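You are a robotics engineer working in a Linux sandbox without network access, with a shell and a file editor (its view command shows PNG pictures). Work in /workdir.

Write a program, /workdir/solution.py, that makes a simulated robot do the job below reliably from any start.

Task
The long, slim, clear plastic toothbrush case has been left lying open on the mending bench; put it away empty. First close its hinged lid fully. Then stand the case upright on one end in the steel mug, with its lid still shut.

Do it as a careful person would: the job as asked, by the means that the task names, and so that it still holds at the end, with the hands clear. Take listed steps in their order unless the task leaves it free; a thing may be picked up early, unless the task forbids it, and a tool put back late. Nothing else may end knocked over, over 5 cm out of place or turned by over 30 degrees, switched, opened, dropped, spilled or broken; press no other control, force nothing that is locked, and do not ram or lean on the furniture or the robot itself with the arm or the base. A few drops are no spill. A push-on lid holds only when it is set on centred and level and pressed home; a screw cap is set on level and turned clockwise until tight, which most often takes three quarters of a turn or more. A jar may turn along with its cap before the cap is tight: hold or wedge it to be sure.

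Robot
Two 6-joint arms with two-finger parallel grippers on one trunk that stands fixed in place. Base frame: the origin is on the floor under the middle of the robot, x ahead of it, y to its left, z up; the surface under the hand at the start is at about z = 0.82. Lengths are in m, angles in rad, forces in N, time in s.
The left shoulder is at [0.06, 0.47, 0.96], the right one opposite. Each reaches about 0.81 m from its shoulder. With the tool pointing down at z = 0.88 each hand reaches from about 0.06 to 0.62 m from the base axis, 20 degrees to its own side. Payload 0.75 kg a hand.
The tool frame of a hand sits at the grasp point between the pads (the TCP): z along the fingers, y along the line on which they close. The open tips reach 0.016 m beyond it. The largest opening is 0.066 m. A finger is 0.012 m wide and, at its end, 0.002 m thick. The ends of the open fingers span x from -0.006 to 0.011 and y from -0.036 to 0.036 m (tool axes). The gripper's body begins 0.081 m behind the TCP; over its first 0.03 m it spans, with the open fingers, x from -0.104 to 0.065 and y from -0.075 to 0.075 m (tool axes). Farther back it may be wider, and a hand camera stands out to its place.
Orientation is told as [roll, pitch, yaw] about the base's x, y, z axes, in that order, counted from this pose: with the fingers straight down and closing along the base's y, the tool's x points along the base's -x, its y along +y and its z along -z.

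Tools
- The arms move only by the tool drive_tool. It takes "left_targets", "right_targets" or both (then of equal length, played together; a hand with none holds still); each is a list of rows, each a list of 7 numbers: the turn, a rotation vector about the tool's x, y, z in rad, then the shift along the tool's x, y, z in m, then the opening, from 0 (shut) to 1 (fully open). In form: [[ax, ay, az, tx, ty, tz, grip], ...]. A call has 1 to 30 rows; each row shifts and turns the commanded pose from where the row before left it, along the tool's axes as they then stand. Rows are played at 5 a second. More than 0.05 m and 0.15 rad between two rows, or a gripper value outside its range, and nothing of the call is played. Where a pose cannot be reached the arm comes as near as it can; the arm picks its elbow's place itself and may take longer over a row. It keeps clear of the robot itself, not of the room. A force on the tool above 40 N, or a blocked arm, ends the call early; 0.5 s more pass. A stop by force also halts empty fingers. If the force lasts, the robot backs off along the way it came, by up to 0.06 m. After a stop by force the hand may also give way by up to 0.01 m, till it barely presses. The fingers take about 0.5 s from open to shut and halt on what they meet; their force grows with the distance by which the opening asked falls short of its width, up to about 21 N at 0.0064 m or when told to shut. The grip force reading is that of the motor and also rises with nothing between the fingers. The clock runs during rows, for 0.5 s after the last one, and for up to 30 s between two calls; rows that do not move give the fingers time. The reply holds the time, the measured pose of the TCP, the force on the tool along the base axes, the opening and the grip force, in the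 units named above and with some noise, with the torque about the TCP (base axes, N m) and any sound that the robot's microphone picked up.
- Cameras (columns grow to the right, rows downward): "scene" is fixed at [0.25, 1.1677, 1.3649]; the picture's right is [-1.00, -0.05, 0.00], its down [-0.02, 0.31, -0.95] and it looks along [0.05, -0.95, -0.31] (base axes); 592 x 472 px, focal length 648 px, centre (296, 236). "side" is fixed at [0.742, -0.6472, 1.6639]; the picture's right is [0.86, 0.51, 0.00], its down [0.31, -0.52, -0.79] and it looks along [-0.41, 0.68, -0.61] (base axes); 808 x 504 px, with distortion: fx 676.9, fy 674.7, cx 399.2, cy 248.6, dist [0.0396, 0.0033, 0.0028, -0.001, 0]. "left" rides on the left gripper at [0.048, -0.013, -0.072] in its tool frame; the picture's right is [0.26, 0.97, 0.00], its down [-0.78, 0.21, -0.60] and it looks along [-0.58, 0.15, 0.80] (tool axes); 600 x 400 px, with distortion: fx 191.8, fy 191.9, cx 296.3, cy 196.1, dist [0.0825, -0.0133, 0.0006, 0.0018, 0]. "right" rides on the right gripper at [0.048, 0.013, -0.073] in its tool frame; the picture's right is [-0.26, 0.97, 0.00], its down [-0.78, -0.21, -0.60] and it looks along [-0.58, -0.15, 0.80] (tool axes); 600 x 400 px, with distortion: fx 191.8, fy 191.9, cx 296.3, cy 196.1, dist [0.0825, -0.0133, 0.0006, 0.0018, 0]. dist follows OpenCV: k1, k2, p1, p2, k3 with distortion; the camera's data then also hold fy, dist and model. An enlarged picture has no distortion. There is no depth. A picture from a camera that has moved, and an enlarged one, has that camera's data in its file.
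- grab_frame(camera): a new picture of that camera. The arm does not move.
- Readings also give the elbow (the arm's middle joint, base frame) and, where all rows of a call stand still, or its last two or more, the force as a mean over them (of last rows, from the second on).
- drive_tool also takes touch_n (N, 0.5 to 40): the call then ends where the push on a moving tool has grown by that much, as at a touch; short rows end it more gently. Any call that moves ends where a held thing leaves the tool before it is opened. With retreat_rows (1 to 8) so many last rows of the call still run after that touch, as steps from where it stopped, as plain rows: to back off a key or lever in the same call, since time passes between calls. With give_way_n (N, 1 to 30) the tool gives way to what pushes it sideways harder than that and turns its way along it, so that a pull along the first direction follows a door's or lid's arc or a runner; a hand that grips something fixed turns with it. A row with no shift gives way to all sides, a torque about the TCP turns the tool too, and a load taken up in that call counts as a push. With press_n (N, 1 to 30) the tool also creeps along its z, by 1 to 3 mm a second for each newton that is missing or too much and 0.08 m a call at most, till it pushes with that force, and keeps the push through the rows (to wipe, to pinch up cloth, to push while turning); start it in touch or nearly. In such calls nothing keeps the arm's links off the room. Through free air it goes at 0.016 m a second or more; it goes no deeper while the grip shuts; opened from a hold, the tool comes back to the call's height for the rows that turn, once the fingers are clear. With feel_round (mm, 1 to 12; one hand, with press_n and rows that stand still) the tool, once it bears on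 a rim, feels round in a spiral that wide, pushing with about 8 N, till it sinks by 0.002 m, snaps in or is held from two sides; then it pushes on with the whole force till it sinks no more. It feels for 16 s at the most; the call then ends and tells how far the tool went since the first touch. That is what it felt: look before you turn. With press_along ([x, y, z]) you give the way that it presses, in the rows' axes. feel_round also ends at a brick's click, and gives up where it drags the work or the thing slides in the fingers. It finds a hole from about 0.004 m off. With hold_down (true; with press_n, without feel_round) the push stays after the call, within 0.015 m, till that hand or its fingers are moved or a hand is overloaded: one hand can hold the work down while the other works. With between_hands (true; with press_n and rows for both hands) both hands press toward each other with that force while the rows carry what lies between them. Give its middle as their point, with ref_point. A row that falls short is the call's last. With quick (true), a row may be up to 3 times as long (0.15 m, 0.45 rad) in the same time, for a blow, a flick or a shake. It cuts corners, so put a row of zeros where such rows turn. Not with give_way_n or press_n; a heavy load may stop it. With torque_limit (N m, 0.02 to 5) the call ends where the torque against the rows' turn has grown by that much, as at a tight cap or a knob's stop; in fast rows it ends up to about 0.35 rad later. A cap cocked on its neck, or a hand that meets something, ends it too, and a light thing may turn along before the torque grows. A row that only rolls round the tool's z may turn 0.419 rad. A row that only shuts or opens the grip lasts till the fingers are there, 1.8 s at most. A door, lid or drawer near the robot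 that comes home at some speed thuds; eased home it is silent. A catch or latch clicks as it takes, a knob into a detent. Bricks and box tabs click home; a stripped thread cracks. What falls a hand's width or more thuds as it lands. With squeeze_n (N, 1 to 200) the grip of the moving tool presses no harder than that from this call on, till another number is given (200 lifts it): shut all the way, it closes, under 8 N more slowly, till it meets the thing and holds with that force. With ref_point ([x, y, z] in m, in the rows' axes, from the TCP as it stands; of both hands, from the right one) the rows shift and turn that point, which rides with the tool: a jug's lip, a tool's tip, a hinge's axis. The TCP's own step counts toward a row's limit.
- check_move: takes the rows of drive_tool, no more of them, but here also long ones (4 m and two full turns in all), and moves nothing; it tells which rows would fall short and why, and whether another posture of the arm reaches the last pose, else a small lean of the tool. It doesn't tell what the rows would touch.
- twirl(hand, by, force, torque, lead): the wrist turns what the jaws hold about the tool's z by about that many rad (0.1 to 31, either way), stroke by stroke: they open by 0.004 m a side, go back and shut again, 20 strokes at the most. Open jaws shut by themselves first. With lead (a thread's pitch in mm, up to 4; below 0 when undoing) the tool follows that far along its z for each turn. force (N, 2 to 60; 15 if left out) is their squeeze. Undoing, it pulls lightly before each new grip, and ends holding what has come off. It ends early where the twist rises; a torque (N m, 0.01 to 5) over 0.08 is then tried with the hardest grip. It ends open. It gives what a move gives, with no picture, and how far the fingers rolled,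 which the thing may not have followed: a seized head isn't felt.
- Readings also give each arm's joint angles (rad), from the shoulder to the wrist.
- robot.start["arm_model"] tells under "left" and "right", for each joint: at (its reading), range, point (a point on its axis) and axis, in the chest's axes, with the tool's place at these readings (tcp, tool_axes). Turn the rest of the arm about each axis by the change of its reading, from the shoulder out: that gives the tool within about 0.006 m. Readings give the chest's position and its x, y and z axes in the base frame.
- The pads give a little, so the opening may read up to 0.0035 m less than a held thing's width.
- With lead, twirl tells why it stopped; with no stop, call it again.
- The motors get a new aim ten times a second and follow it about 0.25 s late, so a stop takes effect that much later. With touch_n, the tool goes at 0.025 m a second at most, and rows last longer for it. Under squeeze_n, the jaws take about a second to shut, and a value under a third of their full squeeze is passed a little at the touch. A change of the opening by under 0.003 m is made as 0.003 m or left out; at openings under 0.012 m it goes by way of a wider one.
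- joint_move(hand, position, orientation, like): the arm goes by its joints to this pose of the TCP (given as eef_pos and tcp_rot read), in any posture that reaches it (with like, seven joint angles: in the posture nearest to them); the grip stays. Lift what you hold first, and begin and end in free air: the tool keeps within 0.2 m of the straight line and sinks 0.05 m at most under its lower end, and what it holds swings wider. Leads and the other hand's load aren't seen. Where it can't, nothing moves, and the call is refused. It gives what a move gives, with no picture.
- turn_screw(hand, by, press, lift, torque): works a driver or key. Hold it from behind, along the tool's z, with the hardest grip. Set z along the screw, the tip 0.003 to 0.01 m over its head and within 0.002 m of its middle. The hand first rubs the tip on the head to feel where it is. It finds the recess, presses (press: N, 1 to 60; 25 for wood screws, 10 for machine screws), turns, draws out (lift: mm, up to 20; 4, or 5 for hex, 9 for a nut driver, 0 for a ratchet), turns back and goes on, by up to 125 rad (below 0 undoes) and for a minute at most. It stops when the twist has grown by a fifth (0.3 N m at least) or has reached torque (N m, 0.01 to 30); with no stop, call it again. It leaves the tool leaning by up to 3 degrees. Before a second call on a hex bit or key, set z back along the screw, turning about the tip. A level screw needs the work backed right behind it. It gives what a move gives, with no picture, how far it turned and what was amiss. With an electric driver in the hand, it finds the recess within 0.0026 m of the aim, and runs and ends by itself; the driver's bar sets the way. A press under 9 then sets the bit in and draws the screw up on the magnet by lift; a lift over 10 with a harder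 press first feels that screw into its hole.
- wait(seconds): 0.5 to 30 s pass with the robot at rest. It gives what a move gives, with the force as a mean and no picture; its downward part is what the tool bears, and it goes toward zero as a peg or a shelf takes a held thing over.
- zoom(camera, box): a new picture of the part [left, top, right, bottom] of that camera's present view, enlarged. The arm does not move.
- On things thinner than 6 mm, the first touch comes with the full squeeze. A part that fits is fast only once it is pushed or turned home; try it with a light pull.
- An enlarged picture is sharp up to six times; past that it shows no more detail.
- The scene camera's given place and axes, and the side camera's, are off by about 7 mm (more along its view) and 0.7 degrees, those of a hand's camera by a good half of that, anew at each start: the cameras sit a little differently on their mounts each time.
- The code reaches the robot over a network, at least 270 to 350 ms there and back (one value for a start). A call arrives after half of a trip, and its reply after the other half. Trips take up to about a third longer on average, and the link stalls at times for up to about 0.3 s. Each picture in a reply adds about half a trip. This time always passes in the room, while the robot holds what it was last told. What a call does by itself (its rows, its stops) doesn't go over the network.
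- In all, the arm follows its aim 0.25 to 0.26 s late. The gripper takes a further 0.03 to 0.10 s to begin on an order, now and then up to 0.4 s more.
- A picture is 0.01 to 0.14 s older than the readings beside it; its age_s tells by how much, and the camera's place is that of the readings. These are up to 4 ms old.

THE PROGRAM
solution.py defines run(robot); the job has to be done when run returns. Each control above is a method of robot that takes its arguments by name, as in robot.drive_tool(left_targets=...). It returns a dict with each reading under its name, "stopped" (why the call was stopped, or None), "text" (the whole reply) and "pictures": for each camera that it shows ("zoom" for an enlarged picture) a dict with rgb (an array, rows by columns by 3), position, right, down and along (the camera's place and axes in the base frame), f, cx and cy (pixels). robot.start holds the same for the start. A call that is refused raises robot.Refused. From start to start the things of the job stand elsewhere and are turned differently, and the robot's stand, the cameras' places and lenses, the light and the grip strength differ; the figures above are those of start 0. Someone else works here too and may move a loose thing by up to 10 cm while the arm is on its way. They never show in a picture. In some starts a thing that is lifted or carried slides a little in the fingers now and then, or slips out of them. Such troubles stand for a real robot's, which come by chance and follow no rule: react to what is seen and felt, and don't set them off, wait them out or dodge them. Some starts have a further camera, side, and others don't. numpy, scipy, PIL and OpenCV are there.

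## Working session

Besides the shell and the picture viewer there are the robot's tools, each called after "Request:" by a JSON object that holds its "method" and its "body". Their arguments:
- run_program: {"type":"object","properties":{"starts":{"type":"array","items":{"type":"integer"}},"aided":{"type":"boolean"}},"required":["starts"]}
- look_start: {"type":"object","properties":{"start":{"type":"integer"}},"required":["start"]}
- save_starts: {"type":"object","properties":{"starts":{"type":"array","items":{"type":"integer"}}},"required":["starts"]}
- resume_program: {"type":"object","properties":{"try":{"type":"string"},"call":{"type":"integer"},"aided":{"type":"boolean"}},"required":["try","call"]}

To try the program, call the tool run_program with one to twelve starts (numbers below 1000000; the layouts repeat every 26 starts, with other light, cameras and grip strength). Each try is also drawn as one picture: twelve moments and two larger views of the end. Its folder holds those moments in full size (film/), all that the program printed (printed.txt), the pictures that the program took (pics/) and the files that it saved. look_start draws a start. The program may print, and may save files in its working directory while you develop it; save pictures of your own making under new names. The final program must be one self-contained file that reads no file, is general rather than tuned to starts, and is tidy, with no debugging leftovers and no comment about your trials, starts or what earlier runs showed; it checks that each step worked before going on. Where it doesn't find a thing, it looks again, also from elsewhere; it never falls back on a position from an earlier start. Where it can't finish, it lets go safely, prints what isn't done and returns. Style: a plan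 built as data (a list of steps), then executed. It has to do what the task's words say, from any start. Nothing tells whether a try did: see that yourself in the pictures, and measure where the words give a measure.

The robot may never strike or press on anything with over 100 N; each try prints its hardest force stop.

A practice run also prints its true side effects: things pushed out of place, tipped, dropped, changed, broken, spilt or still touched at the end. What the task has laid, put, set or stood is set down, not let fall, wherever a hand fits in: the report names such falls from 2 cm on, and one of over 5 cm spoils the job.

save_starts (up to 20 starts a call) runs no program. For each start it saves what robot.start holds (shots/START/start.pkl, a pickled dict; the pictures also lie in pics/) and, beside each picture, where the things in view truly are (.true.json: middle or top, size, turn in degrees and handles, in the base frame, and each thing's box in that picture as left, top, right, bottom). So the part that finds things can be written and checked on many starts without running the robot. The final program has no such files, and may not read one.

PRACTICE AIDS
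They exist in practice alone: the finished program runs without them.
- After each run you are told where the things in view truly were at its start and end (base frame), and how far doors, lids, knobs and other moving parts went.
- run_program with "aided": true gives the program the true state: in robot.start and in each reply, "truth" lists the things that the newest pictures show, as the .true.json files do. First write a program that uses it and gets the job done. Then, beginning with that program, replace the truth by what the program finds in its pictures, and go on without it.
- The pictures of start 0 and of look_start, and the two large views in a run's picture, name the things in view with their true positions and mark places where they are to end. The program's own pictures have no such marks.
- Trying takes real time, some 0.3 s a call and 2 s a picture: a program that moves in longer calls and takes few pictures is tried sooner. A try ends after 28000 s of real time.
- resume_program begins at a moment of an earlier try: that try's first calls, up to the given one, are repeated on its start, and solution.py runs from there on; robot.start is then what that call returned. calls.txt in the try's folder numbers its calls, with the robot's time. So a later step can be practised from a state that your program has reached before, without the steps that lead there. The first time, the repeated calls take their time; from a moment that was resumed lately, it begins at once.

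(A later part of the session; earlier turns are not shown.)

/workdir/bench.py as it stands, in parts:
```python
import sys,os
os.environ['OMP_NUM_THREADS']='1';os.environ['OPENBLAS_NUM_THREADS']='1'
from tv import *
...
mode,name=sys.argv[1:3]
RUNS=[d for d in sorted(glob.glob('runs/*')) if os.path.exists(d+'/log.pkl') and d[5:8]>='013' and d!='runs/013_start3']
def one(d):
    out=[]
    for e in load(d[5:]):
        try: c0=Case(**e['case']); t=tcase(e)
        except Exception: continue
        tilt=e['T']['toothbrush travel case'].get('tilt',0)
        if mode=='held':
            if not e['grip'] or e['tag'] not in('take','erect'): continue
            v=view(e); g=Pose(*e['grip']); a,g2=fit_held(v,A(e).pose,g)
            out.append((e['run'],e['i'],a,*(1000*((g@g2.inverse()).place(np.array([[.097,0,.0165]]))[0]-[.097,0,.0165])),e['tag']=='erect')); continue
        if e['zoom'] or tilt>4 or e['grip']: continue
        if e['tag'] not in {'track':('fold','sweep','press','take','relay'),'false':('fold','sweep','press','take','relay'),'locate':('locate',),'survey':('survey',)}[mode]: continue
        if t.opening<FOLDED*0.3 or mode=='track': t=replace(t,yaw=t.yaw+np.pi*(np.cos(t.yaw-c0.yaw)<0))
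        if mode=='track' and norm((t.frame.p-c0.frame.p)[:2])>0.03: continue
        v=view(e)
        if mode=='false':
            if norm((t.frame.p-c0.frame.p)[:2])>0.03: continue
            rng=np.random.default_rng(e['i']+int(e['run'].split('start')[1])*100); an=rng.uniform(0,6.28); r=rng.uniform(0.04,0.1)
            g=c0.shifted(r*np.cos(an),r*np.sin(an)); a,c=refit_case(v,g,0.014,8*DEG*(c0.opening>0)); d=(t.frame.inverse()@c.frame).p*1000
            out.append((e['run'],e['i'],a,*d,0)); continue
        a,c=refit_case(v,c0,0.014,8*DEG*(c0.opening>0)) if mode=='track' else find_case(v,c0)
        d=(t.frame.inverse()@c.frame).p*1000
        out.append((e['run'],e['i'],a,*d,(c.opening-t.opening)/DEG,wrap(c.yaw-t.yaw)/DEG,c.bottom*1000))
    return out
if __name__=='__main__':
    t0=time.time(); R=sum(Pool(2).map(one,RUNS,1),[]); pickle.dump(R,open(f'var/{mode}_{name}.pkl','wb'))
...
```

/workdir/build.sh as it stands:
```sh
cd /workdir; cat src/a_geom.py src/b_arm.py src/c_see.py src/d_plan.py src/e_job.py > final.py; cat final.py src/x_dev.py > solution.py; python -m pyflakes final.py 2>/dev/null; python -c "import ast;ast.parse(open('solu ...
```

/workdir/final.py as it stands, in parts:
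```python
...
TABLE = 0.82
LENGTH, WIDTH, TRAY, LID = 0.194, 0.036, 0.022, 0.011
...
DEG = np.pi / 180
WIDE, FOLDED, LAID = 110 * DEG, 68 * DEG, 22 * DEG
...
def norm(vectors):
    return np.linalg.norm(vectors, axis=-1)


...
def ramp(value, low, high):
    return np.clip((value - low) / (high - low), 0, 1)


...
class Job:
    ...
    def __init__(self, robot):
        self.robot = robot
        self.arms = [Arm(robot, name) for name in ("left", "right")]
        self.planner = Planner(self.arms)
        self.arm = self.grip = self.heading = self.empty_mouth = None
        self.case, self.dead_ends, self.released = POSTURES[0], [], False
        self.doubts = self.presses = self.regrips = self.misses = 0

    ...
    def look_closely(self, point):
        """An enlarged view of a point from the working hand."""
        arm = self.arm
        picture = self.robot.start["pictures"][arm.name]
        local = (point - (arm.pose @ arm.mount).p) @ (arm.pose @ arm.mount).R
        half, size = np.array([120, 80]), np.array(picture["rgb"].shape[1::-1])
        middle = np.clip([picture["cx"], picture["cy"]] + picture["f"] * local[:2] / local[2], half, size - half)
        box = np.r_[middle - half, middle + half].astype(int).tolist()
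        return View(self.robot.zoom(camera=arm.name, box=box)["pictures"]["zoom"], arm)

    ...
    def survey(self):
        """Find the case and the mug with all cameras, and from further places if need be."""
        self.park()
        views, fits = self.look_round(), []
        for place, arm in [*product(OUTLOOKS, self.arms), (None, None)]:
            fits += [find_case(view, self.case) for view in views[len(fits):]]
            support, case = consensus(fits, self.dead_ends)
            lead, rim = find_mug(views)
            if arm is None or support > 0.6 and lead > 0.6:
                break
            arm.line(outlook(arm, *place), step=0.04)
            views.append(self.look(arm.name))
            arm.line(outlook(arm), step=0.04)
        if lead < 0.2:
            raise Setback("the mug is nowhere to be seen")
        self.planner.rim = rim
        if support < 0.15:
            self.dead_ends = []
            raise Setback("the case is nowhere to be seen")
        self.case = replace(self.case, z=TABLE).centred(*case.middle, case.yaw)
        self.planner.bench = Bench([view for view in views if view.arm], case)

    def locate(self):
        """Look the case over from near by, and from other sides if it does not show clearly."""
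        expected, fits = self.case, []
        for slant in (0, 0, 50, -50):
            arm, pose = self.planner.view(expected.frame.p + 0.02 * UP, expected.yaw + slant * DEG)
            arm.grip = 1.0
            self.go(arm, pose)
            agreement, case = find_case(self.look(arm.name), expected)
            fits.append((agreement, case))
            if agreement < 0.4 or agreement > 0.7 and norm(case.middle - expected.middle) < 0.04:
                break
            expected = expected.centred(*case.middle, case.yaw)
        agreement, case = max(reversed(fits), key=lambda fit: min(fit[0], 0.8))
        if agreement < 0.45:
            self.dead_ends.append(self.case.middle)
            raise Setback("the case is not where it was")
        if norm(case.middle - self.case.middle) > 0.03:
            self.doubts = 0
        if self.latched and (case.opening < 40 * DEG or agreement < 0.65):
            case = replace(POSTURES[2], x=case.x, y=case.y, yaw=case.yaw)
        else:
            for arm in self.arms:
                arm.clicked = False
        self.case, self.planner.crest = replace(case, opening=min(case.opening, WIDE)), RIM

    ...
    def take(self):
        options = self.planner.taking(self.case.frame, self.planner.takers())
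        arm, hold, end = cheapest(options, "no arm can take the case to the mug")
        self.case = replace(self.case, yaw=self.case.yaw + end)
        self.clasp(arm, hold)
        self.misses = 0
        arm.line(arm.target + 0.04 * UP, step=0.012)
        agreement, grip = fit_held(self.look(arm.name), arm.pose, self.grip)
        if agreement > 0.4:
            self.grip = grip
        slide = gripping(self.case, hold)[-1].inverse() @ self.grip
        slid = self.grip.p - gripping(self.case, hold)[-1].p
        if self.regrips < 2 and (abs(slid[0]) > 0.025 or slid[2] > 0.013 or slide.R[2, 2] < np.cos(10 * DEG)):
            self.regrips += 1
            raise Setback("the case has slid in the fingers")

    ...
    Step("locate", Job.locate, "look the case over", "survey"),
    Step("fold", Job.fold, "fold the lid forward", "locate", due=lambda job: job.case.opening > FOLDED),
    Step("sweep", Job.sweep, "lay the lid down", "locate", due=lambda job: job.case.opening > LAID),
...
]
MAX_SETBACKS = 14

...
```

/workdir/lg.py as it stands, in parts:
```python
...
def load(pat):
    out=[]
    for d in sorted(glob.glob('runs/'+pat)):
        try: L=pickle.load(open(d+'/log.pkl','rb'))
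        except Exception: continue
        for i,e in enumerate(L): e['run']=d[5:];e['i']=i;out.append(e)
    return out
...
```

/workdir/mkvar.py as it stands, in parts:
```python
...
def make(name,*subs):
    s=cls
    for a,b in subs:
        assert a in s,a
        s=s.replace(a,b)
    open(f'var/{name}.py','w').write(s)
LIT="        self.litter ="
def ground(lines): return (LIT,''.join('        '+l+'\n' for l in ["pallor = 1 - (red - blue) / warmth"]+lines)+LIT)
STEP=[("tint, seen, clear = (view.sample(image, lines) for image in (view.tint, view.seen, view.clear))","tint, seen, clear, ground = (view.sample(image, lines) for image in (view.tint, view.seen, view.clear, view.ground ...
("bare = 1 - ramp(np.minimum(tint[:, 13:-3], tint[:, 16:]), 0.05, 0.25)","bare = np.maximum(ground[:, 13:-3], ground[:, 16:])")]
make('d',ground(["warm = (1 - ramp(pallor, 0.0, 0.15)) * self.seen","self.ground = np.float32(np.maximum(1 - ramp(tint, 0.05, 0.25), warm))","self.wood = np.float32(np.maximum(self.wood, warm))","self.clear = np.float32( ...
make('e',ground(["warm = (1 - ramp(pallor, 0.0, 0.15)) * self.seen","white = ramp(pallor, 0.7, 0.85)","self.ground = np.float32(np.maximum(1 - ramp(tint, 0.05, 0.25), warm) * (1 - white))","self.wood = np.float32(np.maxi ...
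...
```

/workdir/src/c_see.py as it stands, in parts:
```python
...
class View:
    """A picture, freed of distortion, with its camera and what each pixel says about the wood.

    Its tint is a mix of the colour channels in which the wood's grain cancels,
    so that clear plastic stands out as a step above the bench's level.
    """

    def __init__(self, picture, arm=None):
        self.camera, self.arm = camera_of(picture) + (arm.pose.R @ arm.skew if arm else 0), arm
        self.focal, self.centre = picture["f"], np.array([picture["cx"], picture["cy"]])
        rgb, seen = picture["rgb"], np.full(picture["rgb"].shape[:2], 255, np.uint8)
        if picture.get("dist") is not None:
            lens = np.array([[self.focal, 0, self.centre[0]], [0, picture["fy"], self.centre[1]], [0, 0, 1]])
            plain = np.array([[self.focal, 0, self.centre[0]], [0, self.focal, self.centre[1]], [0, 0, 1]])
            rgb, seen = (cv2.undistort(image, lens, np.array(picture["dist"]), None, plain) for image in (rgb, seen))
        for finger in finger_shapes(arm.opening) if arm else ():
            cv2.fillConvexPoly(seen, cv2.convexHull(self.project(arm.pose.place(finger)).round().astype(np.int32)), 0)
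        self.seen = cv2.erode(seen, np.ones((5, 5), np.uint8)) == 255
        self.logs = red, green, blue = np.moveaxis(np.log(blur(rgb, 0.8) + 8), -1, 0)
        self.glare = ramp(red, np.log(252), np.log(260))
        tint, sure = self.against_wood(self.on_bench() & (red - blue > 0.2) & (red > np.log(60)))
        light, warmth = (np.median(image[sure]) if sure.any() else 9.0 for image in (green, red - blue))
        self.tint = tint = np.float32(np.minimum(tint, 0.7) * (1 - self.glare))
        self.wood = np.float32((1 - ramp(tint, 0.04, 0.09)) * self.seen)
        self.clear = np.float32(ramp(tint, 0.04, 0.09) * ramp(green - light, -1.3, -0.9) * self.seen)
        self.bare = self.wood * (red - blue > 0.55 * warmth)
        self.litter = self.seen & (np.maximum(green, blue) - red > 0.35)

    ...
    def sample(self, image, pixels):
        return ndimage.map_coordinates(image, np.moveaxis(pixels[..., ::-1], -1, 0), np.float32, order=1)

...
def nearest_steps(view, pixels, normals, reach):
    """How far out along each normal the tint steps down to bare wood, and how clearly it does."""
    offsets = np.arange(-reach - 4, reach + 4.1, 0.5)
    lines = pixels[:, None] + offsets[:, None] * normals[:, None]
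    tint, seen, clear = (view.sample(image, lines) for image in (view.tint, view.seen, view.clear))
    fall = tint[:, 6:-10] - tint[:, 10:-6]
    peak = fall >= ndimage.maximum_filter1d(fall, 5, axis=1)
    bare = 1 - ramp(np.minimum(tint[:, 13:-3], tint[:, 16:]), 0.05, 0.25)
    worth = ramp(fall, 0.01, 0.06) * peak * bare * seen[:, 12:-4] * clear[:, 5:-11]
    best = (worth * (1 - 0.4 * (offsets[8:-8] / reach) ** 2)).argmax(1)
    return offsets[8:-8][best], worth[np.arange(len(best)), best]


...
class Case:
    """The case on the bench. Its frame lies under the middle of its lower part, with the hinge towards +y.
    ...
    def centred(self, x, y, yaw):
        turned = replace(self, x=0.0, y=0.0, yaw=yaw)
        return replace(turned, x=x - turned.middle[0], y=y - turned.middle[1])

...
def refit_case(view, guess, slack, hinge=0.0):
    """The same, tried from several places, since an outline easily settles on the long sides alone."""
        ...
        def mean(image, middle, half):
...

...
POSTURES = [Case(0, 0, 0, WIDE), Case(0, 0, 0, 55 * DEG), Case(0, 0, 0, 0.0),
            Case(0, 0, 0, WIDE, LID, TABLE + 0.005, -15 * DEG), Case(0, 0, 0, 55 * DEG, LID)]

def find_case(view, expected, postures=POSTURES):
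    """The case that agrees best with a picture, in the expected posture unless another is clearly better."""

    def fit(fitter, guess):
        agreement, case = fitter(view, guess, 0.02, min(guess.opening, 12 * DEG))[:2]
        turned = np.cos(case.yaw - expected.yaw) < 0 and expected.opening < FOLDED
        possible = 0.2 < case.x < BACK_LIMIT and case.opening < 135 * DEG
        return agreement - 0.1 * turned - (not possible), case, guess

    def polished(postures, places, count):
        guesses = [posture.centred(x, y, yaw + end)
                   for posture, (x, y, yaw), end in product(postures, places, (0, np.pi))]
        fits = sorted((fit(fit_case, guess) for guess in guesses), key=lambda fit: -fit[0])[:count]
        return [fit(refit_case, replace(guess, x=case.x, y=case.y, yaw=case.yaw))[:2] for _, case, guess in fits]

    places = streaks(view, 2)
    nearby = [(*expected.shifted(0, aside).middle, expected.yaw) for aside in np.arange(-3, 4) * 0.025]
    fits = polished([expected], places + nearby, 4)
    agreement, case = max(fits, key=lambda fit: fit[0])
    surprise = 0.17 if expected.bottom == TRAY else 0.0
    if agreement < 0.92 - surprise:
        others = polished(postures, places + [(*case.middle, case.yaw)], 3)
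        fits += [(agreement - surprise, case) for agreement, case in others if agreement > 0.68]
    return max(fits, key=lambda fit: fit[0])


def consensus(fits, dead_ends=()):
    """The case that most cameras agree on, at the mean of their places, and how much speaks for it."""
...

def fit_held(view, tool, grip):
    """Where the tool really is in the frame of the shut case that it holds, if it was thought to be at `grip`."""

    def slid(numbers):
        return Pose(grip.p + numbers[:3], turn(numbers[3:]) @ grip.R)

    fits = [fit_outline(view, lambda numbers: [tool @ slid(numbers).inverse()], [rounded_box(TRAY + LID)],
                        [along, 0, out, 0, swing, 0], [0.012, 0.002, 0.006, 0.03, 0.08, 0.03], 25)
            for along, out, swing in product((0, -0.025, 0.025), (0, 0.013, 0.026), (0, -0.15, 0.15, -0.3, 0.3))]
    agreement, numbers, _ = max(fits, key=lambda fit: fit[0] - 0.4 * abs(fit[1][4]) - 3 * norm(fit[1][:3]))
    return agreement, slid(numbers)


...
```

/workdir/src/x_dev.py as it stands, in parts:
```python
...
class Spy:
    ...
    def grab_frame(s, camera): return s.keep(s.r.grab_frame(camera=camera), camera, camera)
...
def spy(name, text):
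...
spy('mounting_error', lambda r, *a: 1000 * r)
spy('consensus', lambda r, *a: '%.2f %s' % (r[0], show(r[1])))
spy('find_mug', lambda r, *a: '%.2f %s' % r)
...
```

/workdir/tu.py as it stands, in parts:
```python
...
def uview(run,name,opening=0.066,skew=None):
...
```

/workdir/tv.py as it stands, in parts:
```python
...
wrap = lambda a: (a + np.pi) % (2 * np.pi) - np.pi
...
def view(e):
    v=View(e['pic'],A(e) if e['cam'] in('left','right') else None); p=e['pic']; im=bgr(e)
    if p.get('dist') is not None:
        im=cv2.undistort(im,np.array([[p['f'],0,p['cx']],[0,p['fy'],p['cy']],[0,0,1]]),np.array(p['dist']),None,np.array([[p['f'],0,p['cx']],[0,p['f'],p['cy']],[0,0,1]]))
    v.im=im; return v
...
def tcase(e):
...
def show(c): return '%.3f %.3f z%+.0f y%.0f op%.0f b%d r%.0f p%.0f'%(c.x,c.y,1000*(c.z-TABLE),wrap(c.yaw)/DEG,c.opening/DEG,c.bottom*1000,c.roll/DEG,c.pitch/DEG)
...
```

View /workdir/v/a.png

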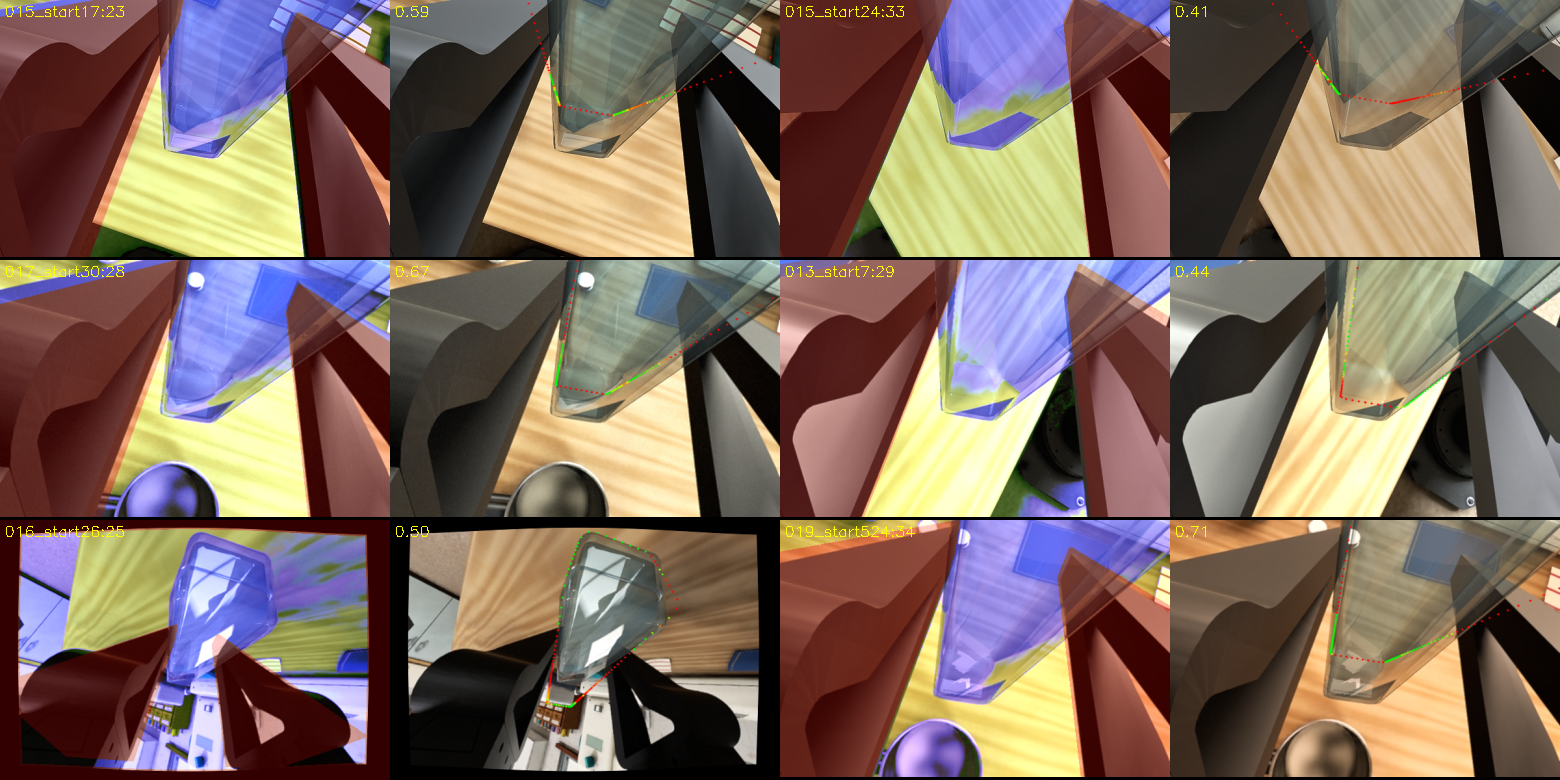

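```bash
cd /workdir && cat >> mkvar.py <<'E'
def ground2(floor,lines): return (LIT,''.join('        '+l+'\n' for l in [f"pallor = 1 - (red - blue) / max(warmth, {floor})"]+lines)+LIT)
D=["warm = (1 - ramp(pallor, 0.0, 0.15)) * self.seen","self.ground = np.float32(np.maximum(1 - ramp(tint, 0.05, 0.25), warm))","self.wood = np.float32(np.maximum(self.wood, warm))","self.clear = np.float32(self.clear * ramp(pallor, -0.15, 0))"]
make('g',ground2(0.65,D),*STEP)
make('h',ground2(0.75,D),*STEP)
E
python mkvar.py; cat > cmpheld.py <<'E'
import pickle,numpy as np,sys
R=[pickle.load(open(f'var/held_{n}.pkl','rb')) for n in sys.argv[1:]]
for rs in zip(*R):
    z=[r[5] for r in rs]; x=[r[3] for r in rs]
    if max(z)-min(z)>5 or max(x)-min(x)>8: print(rs[0][0],rs[0][1],'erect' if rs[0][6] else 'take',' | '.join('%.2f %3.0f %3.0f %3.0f'%r[2:6] for r in rs))
E
for v in g h; do VAR=$v python bench.py held $v | head -2;  VAR=$v python bench.py track $v; done; python cmpheld.py base g h
```

```text
held g 122 59s
 agree [0.233 0.303 0.366 0.441 0.526 0.824] mean 0.740 <0.5: 30
track g 796 145s
 agree [0.435 0.531 0.59  0.662 0.805 0.937] mean 0.877 <0.5: 10
  along [ 3.238  6.348 10.163 14.804 31.8  ]
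  aside [ 2.652  5.116  8.216 11.127 17.236]
  z [ 2.909  5.859  8.571 12.271 16.361]
  open [ 0.771  2.879  6.033 12.491 36.291]
held h 122 59s
 agree [0.233 0.298 0.347 0.427 0.501 0.831] mean 0.735 <0.5: 31
track h 796 137s
 agree [0.426 0.508 0.568 0.631 0.775 0.912] mean 0.861 <0.5: 12
  along [ 3.254  6.261  9.758 14.84  32.26 ]
  aside [ 2.653  5.169  8.513 11.143 18.31 ]
  z [ 2.885  5.813  8.563 12.409 16.361]
  open [ 0.822  2.91   6.2   12.843 36.291]
013_start8 29 erect 0.32  -2   2 -14 | 0.55  -1  -2   3 | 0.35  -2  -2   3
016_start26 25 take 0.31   1   3   2 | 0.48  -4  -5  34 | 0.47  -4  -5  34
016_start32 26 erect 0.78  16  -4 -12 | 0.69  30  -3 -15 | 0.75  19  -4 -13
017_start27 25 erect 0.91  10  -2 -10 | 0.91  -1  -2  -9 | 0.91  -1  -2  -9
019_start524 25 erect 0.44  -3   4 -19 | 0.71  -2   4 -31 | 0.59  -3   5 -19
019_start524 34 erect 0.83   3  -2  21 | 0.71  -1  -2  -6 | 0.81   8  -0  21
022_start2624 37 erect 0.43  21  -0  27 | 0.45  21  -1  27 | 0.46 -12  -0  31
022_start2624 57 erect 0.45  24  -2  39 | 0.46  24  -2  39 | 0.48 -14  -1  42
022_start2624 59 erect 0.34  25  -3  38 | 0.43 -15  -3  41 | 0.43 -15  -3  41
```

```bash
cd /workdir && (python bench.py locate base; for v in d g; do VAR=$v python bench.py locate $v; done; python bench.py survey base; for v in d g; do VAR=$v python bench.py survey $v; done) 2>&1 | grep -E "^(locate|survey)|right|Error"
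```

```text
Still running in the background as job /tmp/bash_jobs.1000/41a10c4c41c0 (pid 8668).
```

```bash
cd /workdir && ls -la var/*.pkl | tail -8
```

```text
-rw-r--r-- 1 agent agent 113134 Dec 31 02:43 var/track_b.pkl
-rw-r--r-- 1 agent agent 113144 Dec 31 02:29 var/track_base.pkl
-rw-r--r-- 1 agent agent 113114 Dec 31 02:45 var/track_c.pkl
-rw-r--r-- 1 agent agent 113144 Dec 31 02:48 var/track_d.pkl
-rw-r--r-- 1 agent agent 113144 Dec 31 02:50 var/track_e.pkl
-rw-r--r-- 1 agent agent 113134 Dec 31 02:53 var/track_f.pkl
-rw-r--r-- 1 agent agent 113144 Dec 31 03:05 var/track_g.pkl
-rw-r--r-- 1 agent agent 113134 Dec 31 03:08 var/track_h.pkl
```

```bash
cd /workdir && ls -la var/{locate,survey}*.pkl; cat > cmploc.py <<'E'
import pickle,numpy as np,sys,os
mode=sys.argv[1]; names=[n for n in sys.argv[2:] if os.path.exists(f'var/{mode}_{n}.pkl')]
R=[pickle.load(open(f'var/{mode}_{n}.pkl','rb')) for n in names]
def ok(r): return abs(r[3])<(40 if mode=='locate' else 60) and abs(r[4])<(30 if mode=='locate' else 50) and abs(r[7])<15 and r[8]==22 and abs(r[6])<30
for n,rs in zip(names,R):
    g=np.array([r[2] for r in rs if ok(r)]); b=np.array([r[2] for r in rs if not ok(r)])
    print(n,'right',len(g),np.percentile(g,[0,5,25,50]).round(2),'wrong',len(b),np.percentile(b,[25,50,75,90,100]).round(2),'LID',sum(r[8]!=22 for r in rs))
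if mode=='locate':
  for rs in zip(*R):
    if not all(map(ok,rs)): print(rs[0][0],rs[0][1],' | '.join('%.2f d%4.0f %4.0f op%4.0f y%4.0f b%d'%(r[2],r[3],r[4],r[6],r[7],r[8]) for r in rs))
E
python cmploc.py locate base d g; python cmploc.py survey base d g
```

```text
-rw-r--r-- 1 agent agent 21853 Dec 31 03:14 var/locate_base.pkl
-rw-r--r-- 1 agent agent 21863 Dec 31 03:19 var/locate_d.pkl
-rw-r--r-- 1 agent agent 21863 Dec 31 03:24 var/locate_g.pkl
-rw-r--r-- 1 agent agent 30950 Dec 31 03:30 var/survey_base.pkl
-rw-r--r-- 1 agent agent 30950 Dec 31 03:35 var/survey_d.pkl
base right 147 [0.32 0.44 0.66 0.84] wrong 6 [0.17 0.37 0.55 0.6  0.65] LID 0
base right 185 [-0.34  0.67  0.85  0.95] wrong 32 [0.3  0.49 0.61 0.65 0.97] LID 5
d right 189 [-0.7   0.7   0.86  0.96] wrong 28 [0.25 0.33 0.43 0.63 0.98] LID 4Traceback (most recent call last):
  File "/workdir/cmploc.py", line 7, in <module>
    print(n,'right',len(g),np.percentile(g,[0,5,25,50]).round(2),'wrong',len(b),np.percentile(b,[25,50,75,90,100]).round(2),'LID',sum(r[8]!=22 for r in rs))
                                                                                ~~~~~~~~~~~~~^^^^^^^^^^^^^^^^^^^^^
    return _quantile_unchecked(
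        a, q, axis, out, overwrite_input, method, keepdims, weights)
    return _ureduce(a,
                    func=_quantile_ureduce_func,
    ...<5 lines>...
                    overwrite_input=overwrite_input,
                    method=method)
    r = func(a, **kwargs)
    result = _quantile(arr,
                       quantiles=q,
    ...<2 lines>...
                       out=out,
                       weights=wgt)
    slices_having_nans = np.isnan(arr[-1, ...])
                                  ~~~^^^^^^^^^
IndexError: index -1 is out of bounds for axis 0 with size 0
```

```bash
cd /workdir && sed -i 's/np.percentile(b,\[25,50,75,90,100\]).round(2)/np.percentile(b,[25,50,75,90,100]).round(2) if len(b) else 0/' cmploc.py; sleep 100; python cmploc.py locate base d g; python cmploc.py survey base d g; python - <<'E'
import pickle
for n in('base','d','g'):
  try: print(n,[(r[0],r[1],round(r[2],2),round(r[3]),round(r[4])) for r in pickle.load(open(f'var/survey_{n}.pkl','rb')) if r[8]!=22])
  except Exception as e: print(e)
E
```

```text
base right 147 [0.32 0.44 0.66 0.84] wrong 6 [0.17 0.37 0.55 0.6  0.65] LID 0
d right 153 [0.56 0.65 0.82 0.93] wrong 0 0 LID 0
g right 151 [0.54 0.65 0.8  0.91] wrong 2 [0.63 0.64 0.64 0.65 0.65] LID 1
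013_start6 11 0.65 d   3    9 op -32 y   1 b22 | 0.65 d   3    8 op -21 y   2 b22 | 0.65 d   3    8 op -21 y   2 b22
016_start35 8 0.59 d  -5    3 op  16 y  -1 b22 | 0.82 d  -5    1 op -17 y  -1 b22 | 0.62 d  -5   -4 op  -4 y  -2 b11
016_start35 16 0.64 d  -3   -4 op   3 y  -1 b22 | 0.81 d  -1   -4 op   4 y  -2 b22 | 0.65 d  -2   -7 op -63 y  -1 b22
022_start1994 6 0.16 d -15   52 op  24 y   4 b22 | 0.72 d   1    2 op   4 y   1 b22 | 0.72 d   1    2 op   4 y   1 b22
022_start1994 16 0.20 d  70   83 op  -8 y  89 b22 | 0.71 d   1    3 op   2 y   1 b22 | 0.71 d   1    3 op   2 y   1 b22
022_start1994 21 0.15 d  78  178 op  -4 y 126 b22 | 0.72 d   1    2 op   2 y   1 b22 | 0.72 d   1    2 op   2 y   1 b22
022_start1994 34 0.55 d  -2   -3 op  18 y-176 b22 | 0.63 d  -4   -0 op  -1 y   7 b22 | 0.57 d  -4   -2 op  -8 y   5 b22
022_start1994 39 0.54 d  -2   -2 op  17 y-176 b22 | 0.62 d  -3   -0 op  -7 y   6 b22 | 0.57 d  -3   -2 op -13 y   4 b22
base right 185 [-0.34  0.67  0.85  0.95] wrong 32 [0.3  0.49 0.61 0.65 0.97] LID 5
d right 189 [-0.7   0.7   0.86  0.96] wrong 28 [0.25 0.33 0.43 0.63 0.98] LID 4
base [('013_start6', 0, np.float64(0.73), 6, -10), ('015_start21', 2, np.float64(0.69), 233, 509), ('015_start23', 29, np.float64(0.64), 8, 0), ('016_start35', 4, np.float64(0.6), -122, -520), ('017_start35', 4, np.float64(0.6), -122, -522)]
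d [('013_start1', 57, np.float64(0.6), 39, -52), ('014_start15', 2, np.float64(0.62), 338, 821), ('015_start21', 2, np.float64(0.68), 240, 521), ('015_start23', 29, np.float64(0.63), 4, 2)]
[Errno 2] No such file or directory: 'var/survey_g.pkl'
```

```bash
cd /workdir && kill -- -$(cat /tmp/bash_jobs.1000/41a10c4c41c0/pid) 2>/dev/null; python - <<'E'
s=open('src/c_see.py').read()
def sub(a,b):
    global s
    assert s.count(a)==1,a
    s=s.replace(a,b)
sub('''    so that clear plastic stands out as a step above the bench's level.
    """

    def __init__(self, picture, arm=None):''','''    so that clear plastic stands out as a step above the bench's level.
    Shadows raise the tint too, but leave the wood as warm in colour as before.
    """

    def __init__(self, picture, arm=None, shadows=True):''')
sub('''        self.glare = ramp(red, np.log(252), np.log(260))
''','')
sub('''        self.tint = tint = np.float32(np.minimum(tint, 0.7) * (1 - self.glare))
        self.wood = np.float32((1 - ramp(tint, 0.04, 0.09)) * self.seen)
        self.clear = np.float32(ramp(tint, 0.04, 0.09) * ramp(green - light, -1.3, -0.9) * self.seen)
        self.bare = self.wood * (red - blue > 0.55 * warmth)
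''','''        self.tint = tint = np.float32(np.minimum(tint, 0.7) * (1 - ramp(red, np.log(252), np.log(260))))
        tinted, warm = ramp(tint, 0.04, 0.09), shadows * (red - blue) / warmth
        self.wood = np.float32(np.maximum(1 - tinted, ramp(warm, 0.85, 1)) * self.seen)
        self.ground = np.float32(np.maximum(1 - ramp(tint, 0.05, 0.25), self.wood))
        self.clear = np.float32(tinted * ramp(green - light, -1.3, -0.9) * (1 - ramp(warm, 1, 1.15)) * self.seen)
        self.bare = np.float32((1 - tinted) * (red - blue > 0.55 * warmth) * self.seen)
''')
sub('''    tint, seen, clear = (view.sample(image, lines) for image in (view.tint, view.seen, view.clear))
''','''    tint, seen, clear, ground = (view.sample(image, lines) for image in (view.tint, view.seen, view.clear, view.ground))
''')
sub('''    bare = 1 - ramp(np.minimum(tint[:, 13:-3], tint[:, 16:]), 0.05, 0.25)
''','''    bare = np.maximum(ground[:, 13:-3], ground[:, 16:])
''')
sub('''def find_case(view, expected, postures=POSTURES):
    """The case that agrees best with a picture, in the expected posture unless another is clearly better."""''',
'''def find_case(view, expected, postures=POSTURES, surprise=0.17):
    """The case that agrees best with a picture, in the expected posture unless another is better by `surprise`."""''')
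sub('''    surprise = 0.17 if expected.bottom == TRAY else 0.0
''','''    surprise *= expected.bottom == TRAY
''')
open('src/c_see.py','w').write(s)
t=open('tv.py').read()
t=t.replace("if e['cam'] in('left','right') else None);","if e['cam'] in('left','right') else None,not e.get('zoom'));")
open('tv.py','w').write(t)
E
cat > t9.py <<'E'
from tu import *
run='021_start2729'
exp=Case(0.385,-0.335,56*DEG,WIDE); tip=POSTURES[3].centred(0.38,-0.33,-123*DEG)
for n in ['087_right','099_right','110_right','121_right','151_left','154_right','158_right','104_scene','105_right','106_left','107_side']:
    v=uview(run,n,0.0 if n in('105_right','106_left') else 0.066)
    print(n,' | '.join('%.2f %s'%(a,show(c)) for a,c in (find_case(v,exp),find_case(v,exp,surprise=0),find_case(v,tip))))
print()
c=POSTURES[3]; c=replace(c,x=0.366,y=-0.321,yaw=-123*DEG,z=TABLE-0.002)
for n in ['089_right','092_right','094_right']:
    a,c2=refit_case(uview(run,n),c,0.014,2*DEG); print(n,'%.2f'%a,show(c2)); c=replace(c2,opening=c.opening,roll=c.roll)
E
python t9.py
```

```text
087_right 0.99 0.367 -0.322 z-10 y-124 op135 b22 r-1 p0 | 0.99 0.367 -0.322 z-10 y-124 op135 b22 r-1 p0 | 0.99 0.366 -0.321 z-3 y-123 op123 b11 r-15 p1
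099_right 0.61 0.392 -0.334 z-12 y-124 op51 b11 r-0 p1 | 0.78 0.392 -0.334 z-12 y-124 op51 b11 r-0 p1 | 0.98 0.365 -0.319 z-3 y-123 op119 b11 r-15 p2
110_right 0.65 0.392 -0.331 z-19 y-123 op48 b11 r-1 p2 | 0.82 0.392 -0.331 z-19 y-123 op48 b11 r-1 p2 | 0.99 0.364 -0.318 z-2 y-124 op109 b11 r-16 p1
121_right 0.50 0.584 0.338 z+15 y75 op108 b22 r0 p-1 | 0.50 0.584 0.338 z+15 y75 op108 b22 r0 p-1 | 0.99 0.364 -0.318 z-2 y-124 op107 b11 r-16 p0
151_left 0.00 0.447 -0.377 z+0 y56 op110 b22 r0 p0 | 0.00 0.447 -0.377 z+0 y56 op110 b22 r0 p0 | 0.00 0.304 -0.281 z+5 y-123 op110 b11 r-15 p0
154_right 0.95 0.376 -0.323 z-15 y-124 op109 b22 r-0 p3 | 0.95 0.376 -0.323 z-15 y-124 op109 b22 r-0 p3 | 0.98 0.376 -0.316 z-8 y-123 op121 b11 r-15 p3
158_right 0.53 0.583 0.335 z+15 y75 op109 b22 r0 p-2 | 0.53 0.583 0.335 z+15 y75 op109 b22 r0 p-2 | 0.99 0.364 -0.318 z-2 y-124 op108 b11 r-16 p0
104_scene 0.82 0.381 -0.315 z-5 y-121 op104 b11 r-15 p0 | 0.99 0.381 -0.315 z-5 y-121 op104 b11 r-15 p0 | 0.99 0.381 -0.315 z-5 y-121 op104 b11 r-15 p0
105_right 0.94 0.367 -0.330 z-14 y-124 op92 b22 r-0 p1 | 0.94 0.367 -0.330 z-14 y-124 op92 b22 r-0 p1 | 1.00 0.362 -0.324 z-3 y-124 op124 b11 r-15 p1
106_left 0.69 0.381 -0.313 z+24 y64 op65 b22 r1 p0 | 0.86 0.376 -0.346 z+17 y-116 op45 b11 r-0 p0 | 0.94 0.356 -0.341 z+25 y-119 op101 b11 r-15 p-2
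107_side 0.82 0.353 -0.324 z-16 y-120 op107 b11 r-15 p0 | 0.99 0.353 -0.324 z-16 y-120 op107 b11 r-15 p0 | 0.99 0.353 -0.323 z-15 y-120 op107 b11 r-15 p0

089_right 0.98 0.364 -0.315 z+3 y-124 op113 b11 r-14 p-2
092_right 0.99 0.364 -0.316 z+4 y-124 op110 b11 r-15 p-2
094_right 0.99 0.364 -0.315 z+5 y-124 op110 b11 r-15 p-2
```

```bash
cd /workdir && python - <<'E'
s=open('src/c_see.py').read()
def sub(a,b):
    global s
    assert s.count(a)==1,a
    s=s.replace(a,b)
sub('''def find_case(view, expected, postures=POSTURES, surprise=0.17):
    """The case that agrees best with a picture, in the expected posture unless another is better by `surprise`."""''',
'''def find_case(view, expected, postures=POSTURES):
    """The case that agrees best with a picture, in the expected posture unless another is clearly better."""''')
sub('''    surprise *= expected.bottom == TRAY
    if agreement < 0.92 - surprise:
''','''    if agreement < 0.75:
''')
sub("(agreement - surprise, case)","(agreement - 0.17, case)")
sub('''def fit_held(''','''def best_posture(views, fits, case, expected):
    """The case at this place, in the posture that agrees best with all the views that show it there."""
    shown = [(view, seen) for view, (_, seen) in zip(views, fits) if norm(seen.middle - case.middle) < 0.07]

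    def support(option):
        posture, yaw = option
        hinge = min(posture.opening, 4 * DEG)
        agreements = [refit_case(view, posture.centred(*seen.middle, yaw), 0.02, hinge)[0] for view, seen in shown]
        return np.mean(np.square(np.maximum(agreements, 0))) + 0.1 * (posture is expected)

    posture, yaw = max(product([expected, *POSTURES], (case.yaw, case.yaw + np.pi)), key=support)
    return posture.centred(*case.middle, yaw)


def fit_held(''')
open('src/c_see.py','w').write(s)
E
cat > ev9.py <<'E'
import sys,os
os.environ['OMP_NUM_THREADS']='1';os.environ['OPENBLAS_NUM_THREADS']='1'
from tu import *
from multiprocessing import Pool
from itertools import groupby
cv2.setNumThreads(1)
def judge(views,exp):
    fits=[find_case(v,exp) for v in views]; sup,case=consensus(fits)
    shown=[(v,s) for v,(_,s) in zip(views,fits) if norm(s.middle-case.middle)<0.07]
    tab=[[[refit_case(v,P.centred(*s.middle,case.yaw+e),0.02,min(P.opening,4*DEG))[0] for v,s in shown] for e in(0,np.pi)] for P in [exp]+POSTURES]
    return sup,case,np.array(tab)
def one(d):
    out=[]
    for tag,g in groupby(load(d[5:]),key=lambda e:e['tag']):
        g=list(g)
        if tag!='survey': continue
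        e=g[-1]; exp=replace(Case(**e['case']),z=TABLE); t=tcase(e)
        sup,case,tab=judge([view(e) for e in g],exp)
        out.append((e['run'],e['i'],sup,1000*norm(case.middle-t.middle),exp.opening/DEG,t.opening/DEG,e['T']['toothbrush travel case'].get('tilt',0),wrap(case.yaw-t.yaw)/DEG,tab))
    return out
if __name__=='__main__':
    RUNS=[d for d in sorted(glob.glob('runs/*')) if os.path.exists(d+'/log.pkl') and d[5:8]>='013']
    R=sum(Pool(2).map(one,RUNS,1),[])
    for k in (104,115,145):
        sup,case,tab=judge([uview('021_start2729','%d_%s'%(k+i,c),0.0) for i,c in enumerate(('scene','right','left','side'))],POSTURES[0].centred(0.38,-0.33,1.0))
        R.append(('2729',k,sup,0,110,110,100,wrap(case.yaw+123*DEG)/DEG,tab))
    pickle.dump(R,open('var/vote.pkl','wb'))
E
python ev9.py; ls -la var/vote.pkl
```

```text
Still running in the background as job /tmp/bash_jobs.1000/a887610b00ea (pid 9313).
```

```bash
cd /workdir && cat > an9.py <<'E'
import pickle,numpy as np
R=pickle.load(open('var/vote.pkl','rb')); N=['exp','wide','half','shut','tipped','tiphalf']
print(len(R)); M=[]
for run,i,sup,d,eo,to,tilt,dy,tab in R:
    S=(np.maximum(tab,0)**2).mean(2); S0=S.copy(); S[0]+=0.1
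    p,e=np.unravel_index(S.argmax(),S.shape); yaw=(dy+180*e+180)%360-180
    good=p==0 and abs(yaw)<20 and abs(eo-to)<20 and tilt<5
    if good: M.append(S0[0,e]-max(S0[2:].max(),S0[0,1-e]))
    else: print(run,i,'sup %.2f d %.0f exp %.0f true %.0f tilt %.0f yaw %.0f'%(sup,d,eo,to,tilt,yaw),N[p],tab.shape[2],S0.max(1).round(2))
print(len(M),np.percentile(M,[0,5,25,50]))
E
python an9.py
```

```text
66
013_start1 100 sup 3.46 d 28 exp 0 true -0 tilt 90 yaw -3 shut 4 [0.78 0.2  0.66 0.88 0.32 0.66]
013_start1 138 sup 3.33 d 20 exp 0 true 0 tilt 90 yaw 1 exp 4 [0.96 0.21 0.66 0.73 0.34 0.58]
013_start3 9 sup 3.60 d 31 exp 104 true 110 tilt 0 yaw -3 wide 4 [0.62 0.96 0.39 0.65 0.59 0.87]
013_start3 14 sup 3.51 d 33 exp 104 true 110 tilt 0 yaw 1 wide 4 [0.61 0.96 0.41 0.67 0.58 0.87]
013_start3 46 sup 3.51 d 33 exp 80 true 71 tilt 0 yaw -2 half 5 [0.62 0.59 0.75 0.48 0.18 0.67]
013_start4 52 sup 3.09 d 12 exp 0 true -0 tilt 5 yaw 180 exp 4 [0.77 0.29 0.57 0.77 0.29 0.61]
016_start28 37 sup 3.69 d 4 exp 0 true -0 tilt 0 yaw -179 exp 4 [0.93 0.27 0.49 0.93 0.25 0.52]
022_start2624 66 sup 3.54 d 17 exp 0 true -0 tilt 0 yaw -177 exp 4 [0.89 0.42 0.49 0.89 0.22 0.56]
2729 104 sup 2.69 d 0 exp 110 true 110 tilt 100 yaw -1 tipped 4 [0.58 0.58 0.46 0.41 0.95 0.55]
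2729 115 sup 2.77 d 0 exp 110 true 110 tilt 100 yaw -1 tipped 4 [0.58 0.58 0.45 0.42 0.95 0.53]
2729 145 sup 2.74 d 0 exp 110 true 110 tilt 100 yaw -1 tipped 4 [0.57 0.57 0.45 0.42 0.95 0.52]
55 [-0.06073935 -0.03748767  0.09961574  0.17356998]
```

```bash
cd /workdir && python - <<'E'
def edit(f,*subs):
    s=open(f).read()
    for a,b in subs:
        assert s.count(a)==1,a
        s=s.replace(a,b)
    open(f,'w').write(s)
s=open('src/c_see.py').read()
old=s[s.index('    def support(option):'):s.index('def fit_held(')]
edit('src/c_see.py',(old,'''    def support(posture, end):
        agreements = [refit_case(view, posture.centred(*seen.middle, case.yaw + end), 0.02,
                                 min(posture.opening, 4 * DEG))[0] for view, seen in shown]
        score = np.mean(np.square(np.maximum(agreements, 0)))
        return (max(score, 0.5) + 0.1 if posture is expected else score) - 0.04 * bool(end)

    posture, end = max(product([expected, *POSTURES], (0, np.pi)), key=lambda option: support(*option))
    return posture.centred(*case.middle, case.yaw + end)


'''))
edit('src/e_job.py',
('''        self.case, self.dead_ends, self.released = POSTURES[0], [], False
''','''        self.case, self.place, self.dead_ends = POSTURES[0], np.zeros(2), []
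        self.sighted = self.released = False
'''),
('''["pictures"]["zoom"], arm)''','''["pictures"]["zoom"], arm, shadows=False)'''),
('''        self.case = replace(self.case, z=TABLE).centred(*case.middle, case.yaw)
''','''        self.case, self.sighted = best_posture(views, fits, case, replace(self.case, z=TABLE)), support > 1
'''),
('''        expected, fits = self.case, []
''','''        expected, fits, sighted, self.sighted = self.case, [], self.sighted, False
'''),
('''            if agreement < 0.4 or agreement > 0.7 and norm(case.middle - expected.middle) < 0.04:
                break
            expected = expected.centred(*case.middle, case.yaw)
''','''            if agreement < 0.4 and not sighted or agreement > 0.7 and norm(case.middle - expected.middle) < 0.04:
                break
            if agreement > 0.4:
                expected = expected.centred(*case.middle, case.yaw)
'''),
('''        if norm(case.middle - self.case.middle) > 0.03:
            self.doubts = 0
''','''        if norm(case.middle - self.place) > 0.03:
            self.place, self.doubts = case.middle, 0
'''),
('''        if agreement > 0.4:
            self.grip = grip
''','''        if agreement > 0.62:
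            self.grip = grip
'''),
('''"fold the lid forward", "locate"''','''"fold the lid forward", "survey"'''),
('MAX_SETBACKS = 14','MAX_SETBACKS = 20'))
s=open('src/x_dev.py').read()
s=s.replace("spy('consensus'","spy('best_posture', lambda r, *a: show(r))\nspy('consensus'")
open('src/x_dev.py','w').write(s)
E
cat build.sh; sh build.sh; python unused.py; awk 'length>120' final.py; (VAR= python bench.py held new | head -2); python cmpheld.py base new; python - <<'E'
import pickle,numpy as np
R=pickle.load(open('/workdir/var/held_new.pkl','rb'))
print('take',sorted((round(r[2],2),round(r[3]),round(r[5])) for r in R if not r[6] and r[2]>0.45))
E
```

```text
cd /workdir; cat src/a_geom.py src/b_arm.py src/c_see.py src/d_plan.py src/e_job.py > final.py; cat final.py src/x_dev.py > solution.py; python -m pyflakes final.py 2>/dev/null; python -c "import ast;ast.parse(open('solution.py').read())"
unused arg gripping case
held new 122 67s
 agree [0.255 0.308 0.339 0.44  0.531 0.822] mean 0.733 <0.5: 30
015_start25 43 take 0.42   1  -7  -1 | 0.55   1 -10   7
016_start26 25 take 0.31   1   3   2 | 0.50  -4  -5  34
016_start26 30 erect 0.94  13  -1  -8 | 0.92   5  -1  -7
022_start2624 20 take 0.47   2   0 -35 | 0.49  19   1 -33
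022_start2624 26 take 0.49  19   1 -33 | 0.46  27   1 -31
022_start2624 37 erect 0.43  21  -0  27 | 0.44 -12  -0  31
take [(np.float64(0.46), -10, -3), (np.float64(0.46), 0, -1), (np.float64(0.46), 1, 6), (np.float64(0.46), 27, -31), (np.float64(0.47), 0, 2), (np.float64(0.47), 19, -31), (np.float64(0.49), 19, -33), (np.float64(0.5), -4, 34), (np.float64(0.5), 0, 0), (np.float64(0.5), 1, 4), (np.float64(0.53), 2, 4), (np.float64(0.53), 3, -2), (np.float64(0.55), 1, 7), (np.float64(0.56), -1, 5), (np.float64(0.57), 0, 0), (np.float64(0.57), 1, 2), (np.float64(0.57), 8, -1), (np.float64(0.6), 1, -1), (np.float64(0.62), 0, 0), (np.float64(0.62), 1, -9), (np.float64(0.62), 1, -1), (np.float64(0.62), 2, 7), (np.float64(0.65), 0, 1), (np.float64(0.65), 1, 3), (np.float64(0.66), -3, -10), (np.float64(0.66), 1, 1), (np.float64(0.68), 1, -6), (np.float64(0.71), -3, 3), (np.float64(0.74), 5, 1), (np.float64(0.77), 0, 1), (np.float64(0.83), 0, 1), (np.float64(0.84), 1, -1), (np.float64(0.89), -2, 0), (np.float64(0.9), 11, -2), (np.float64(0.93), 0, 0), (np.float64(0.94), -12, -40), (np.float64(0.96), 0, -35), (np.float64(0.96), 0, 0), (np.float64(1.0), -1, -22)]
```

Request:
{"method": "save_starts", "body": {"starts": [2729]}}

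```text
shots/2729: start.pkl, pics/000_scene.true.json, pics/000_right.true.json, pics/000_left.true.json, pics/000_side.true.json
```

```bash
cd /workdir && cat > mkresume.py <<'E'
import pickle,sys,numpy as np,json
st=pickle.load(open(f'shots/{sys.argv[1]}/start.pkl','rb'))
lit=json.dumps({k:st[k] for k in('arm_model','chest position')},default=lambda a:a.tolist())
s=open('solution.py').read()
s+=f'''
_run2 = run
def run(robot):
    start = dict({lit}); pics = {{}}
    for cam in {list(st['pictures'])}: pics[cam] = robot.grab_frame(camera=cam)['pictures'][cam]
    start.update(robot.wait(seconds=0.5)); start['pictures'] = pics
    class R:
        def __getattr__(s, k): return start if k == 'start' else getattr(robot, k)
    _run2(R())
'''
open('solution.py','w').write(s)
E
sh build.sh; python mkresume.py 2729; sed -n 80,83p runs/021_start2729/calls.txt
```

```text
80 154.6 s drive_tool
81 156.2 s drive_tool
82 158.5 s drive_tool
83 158.9 s grab_frame
```

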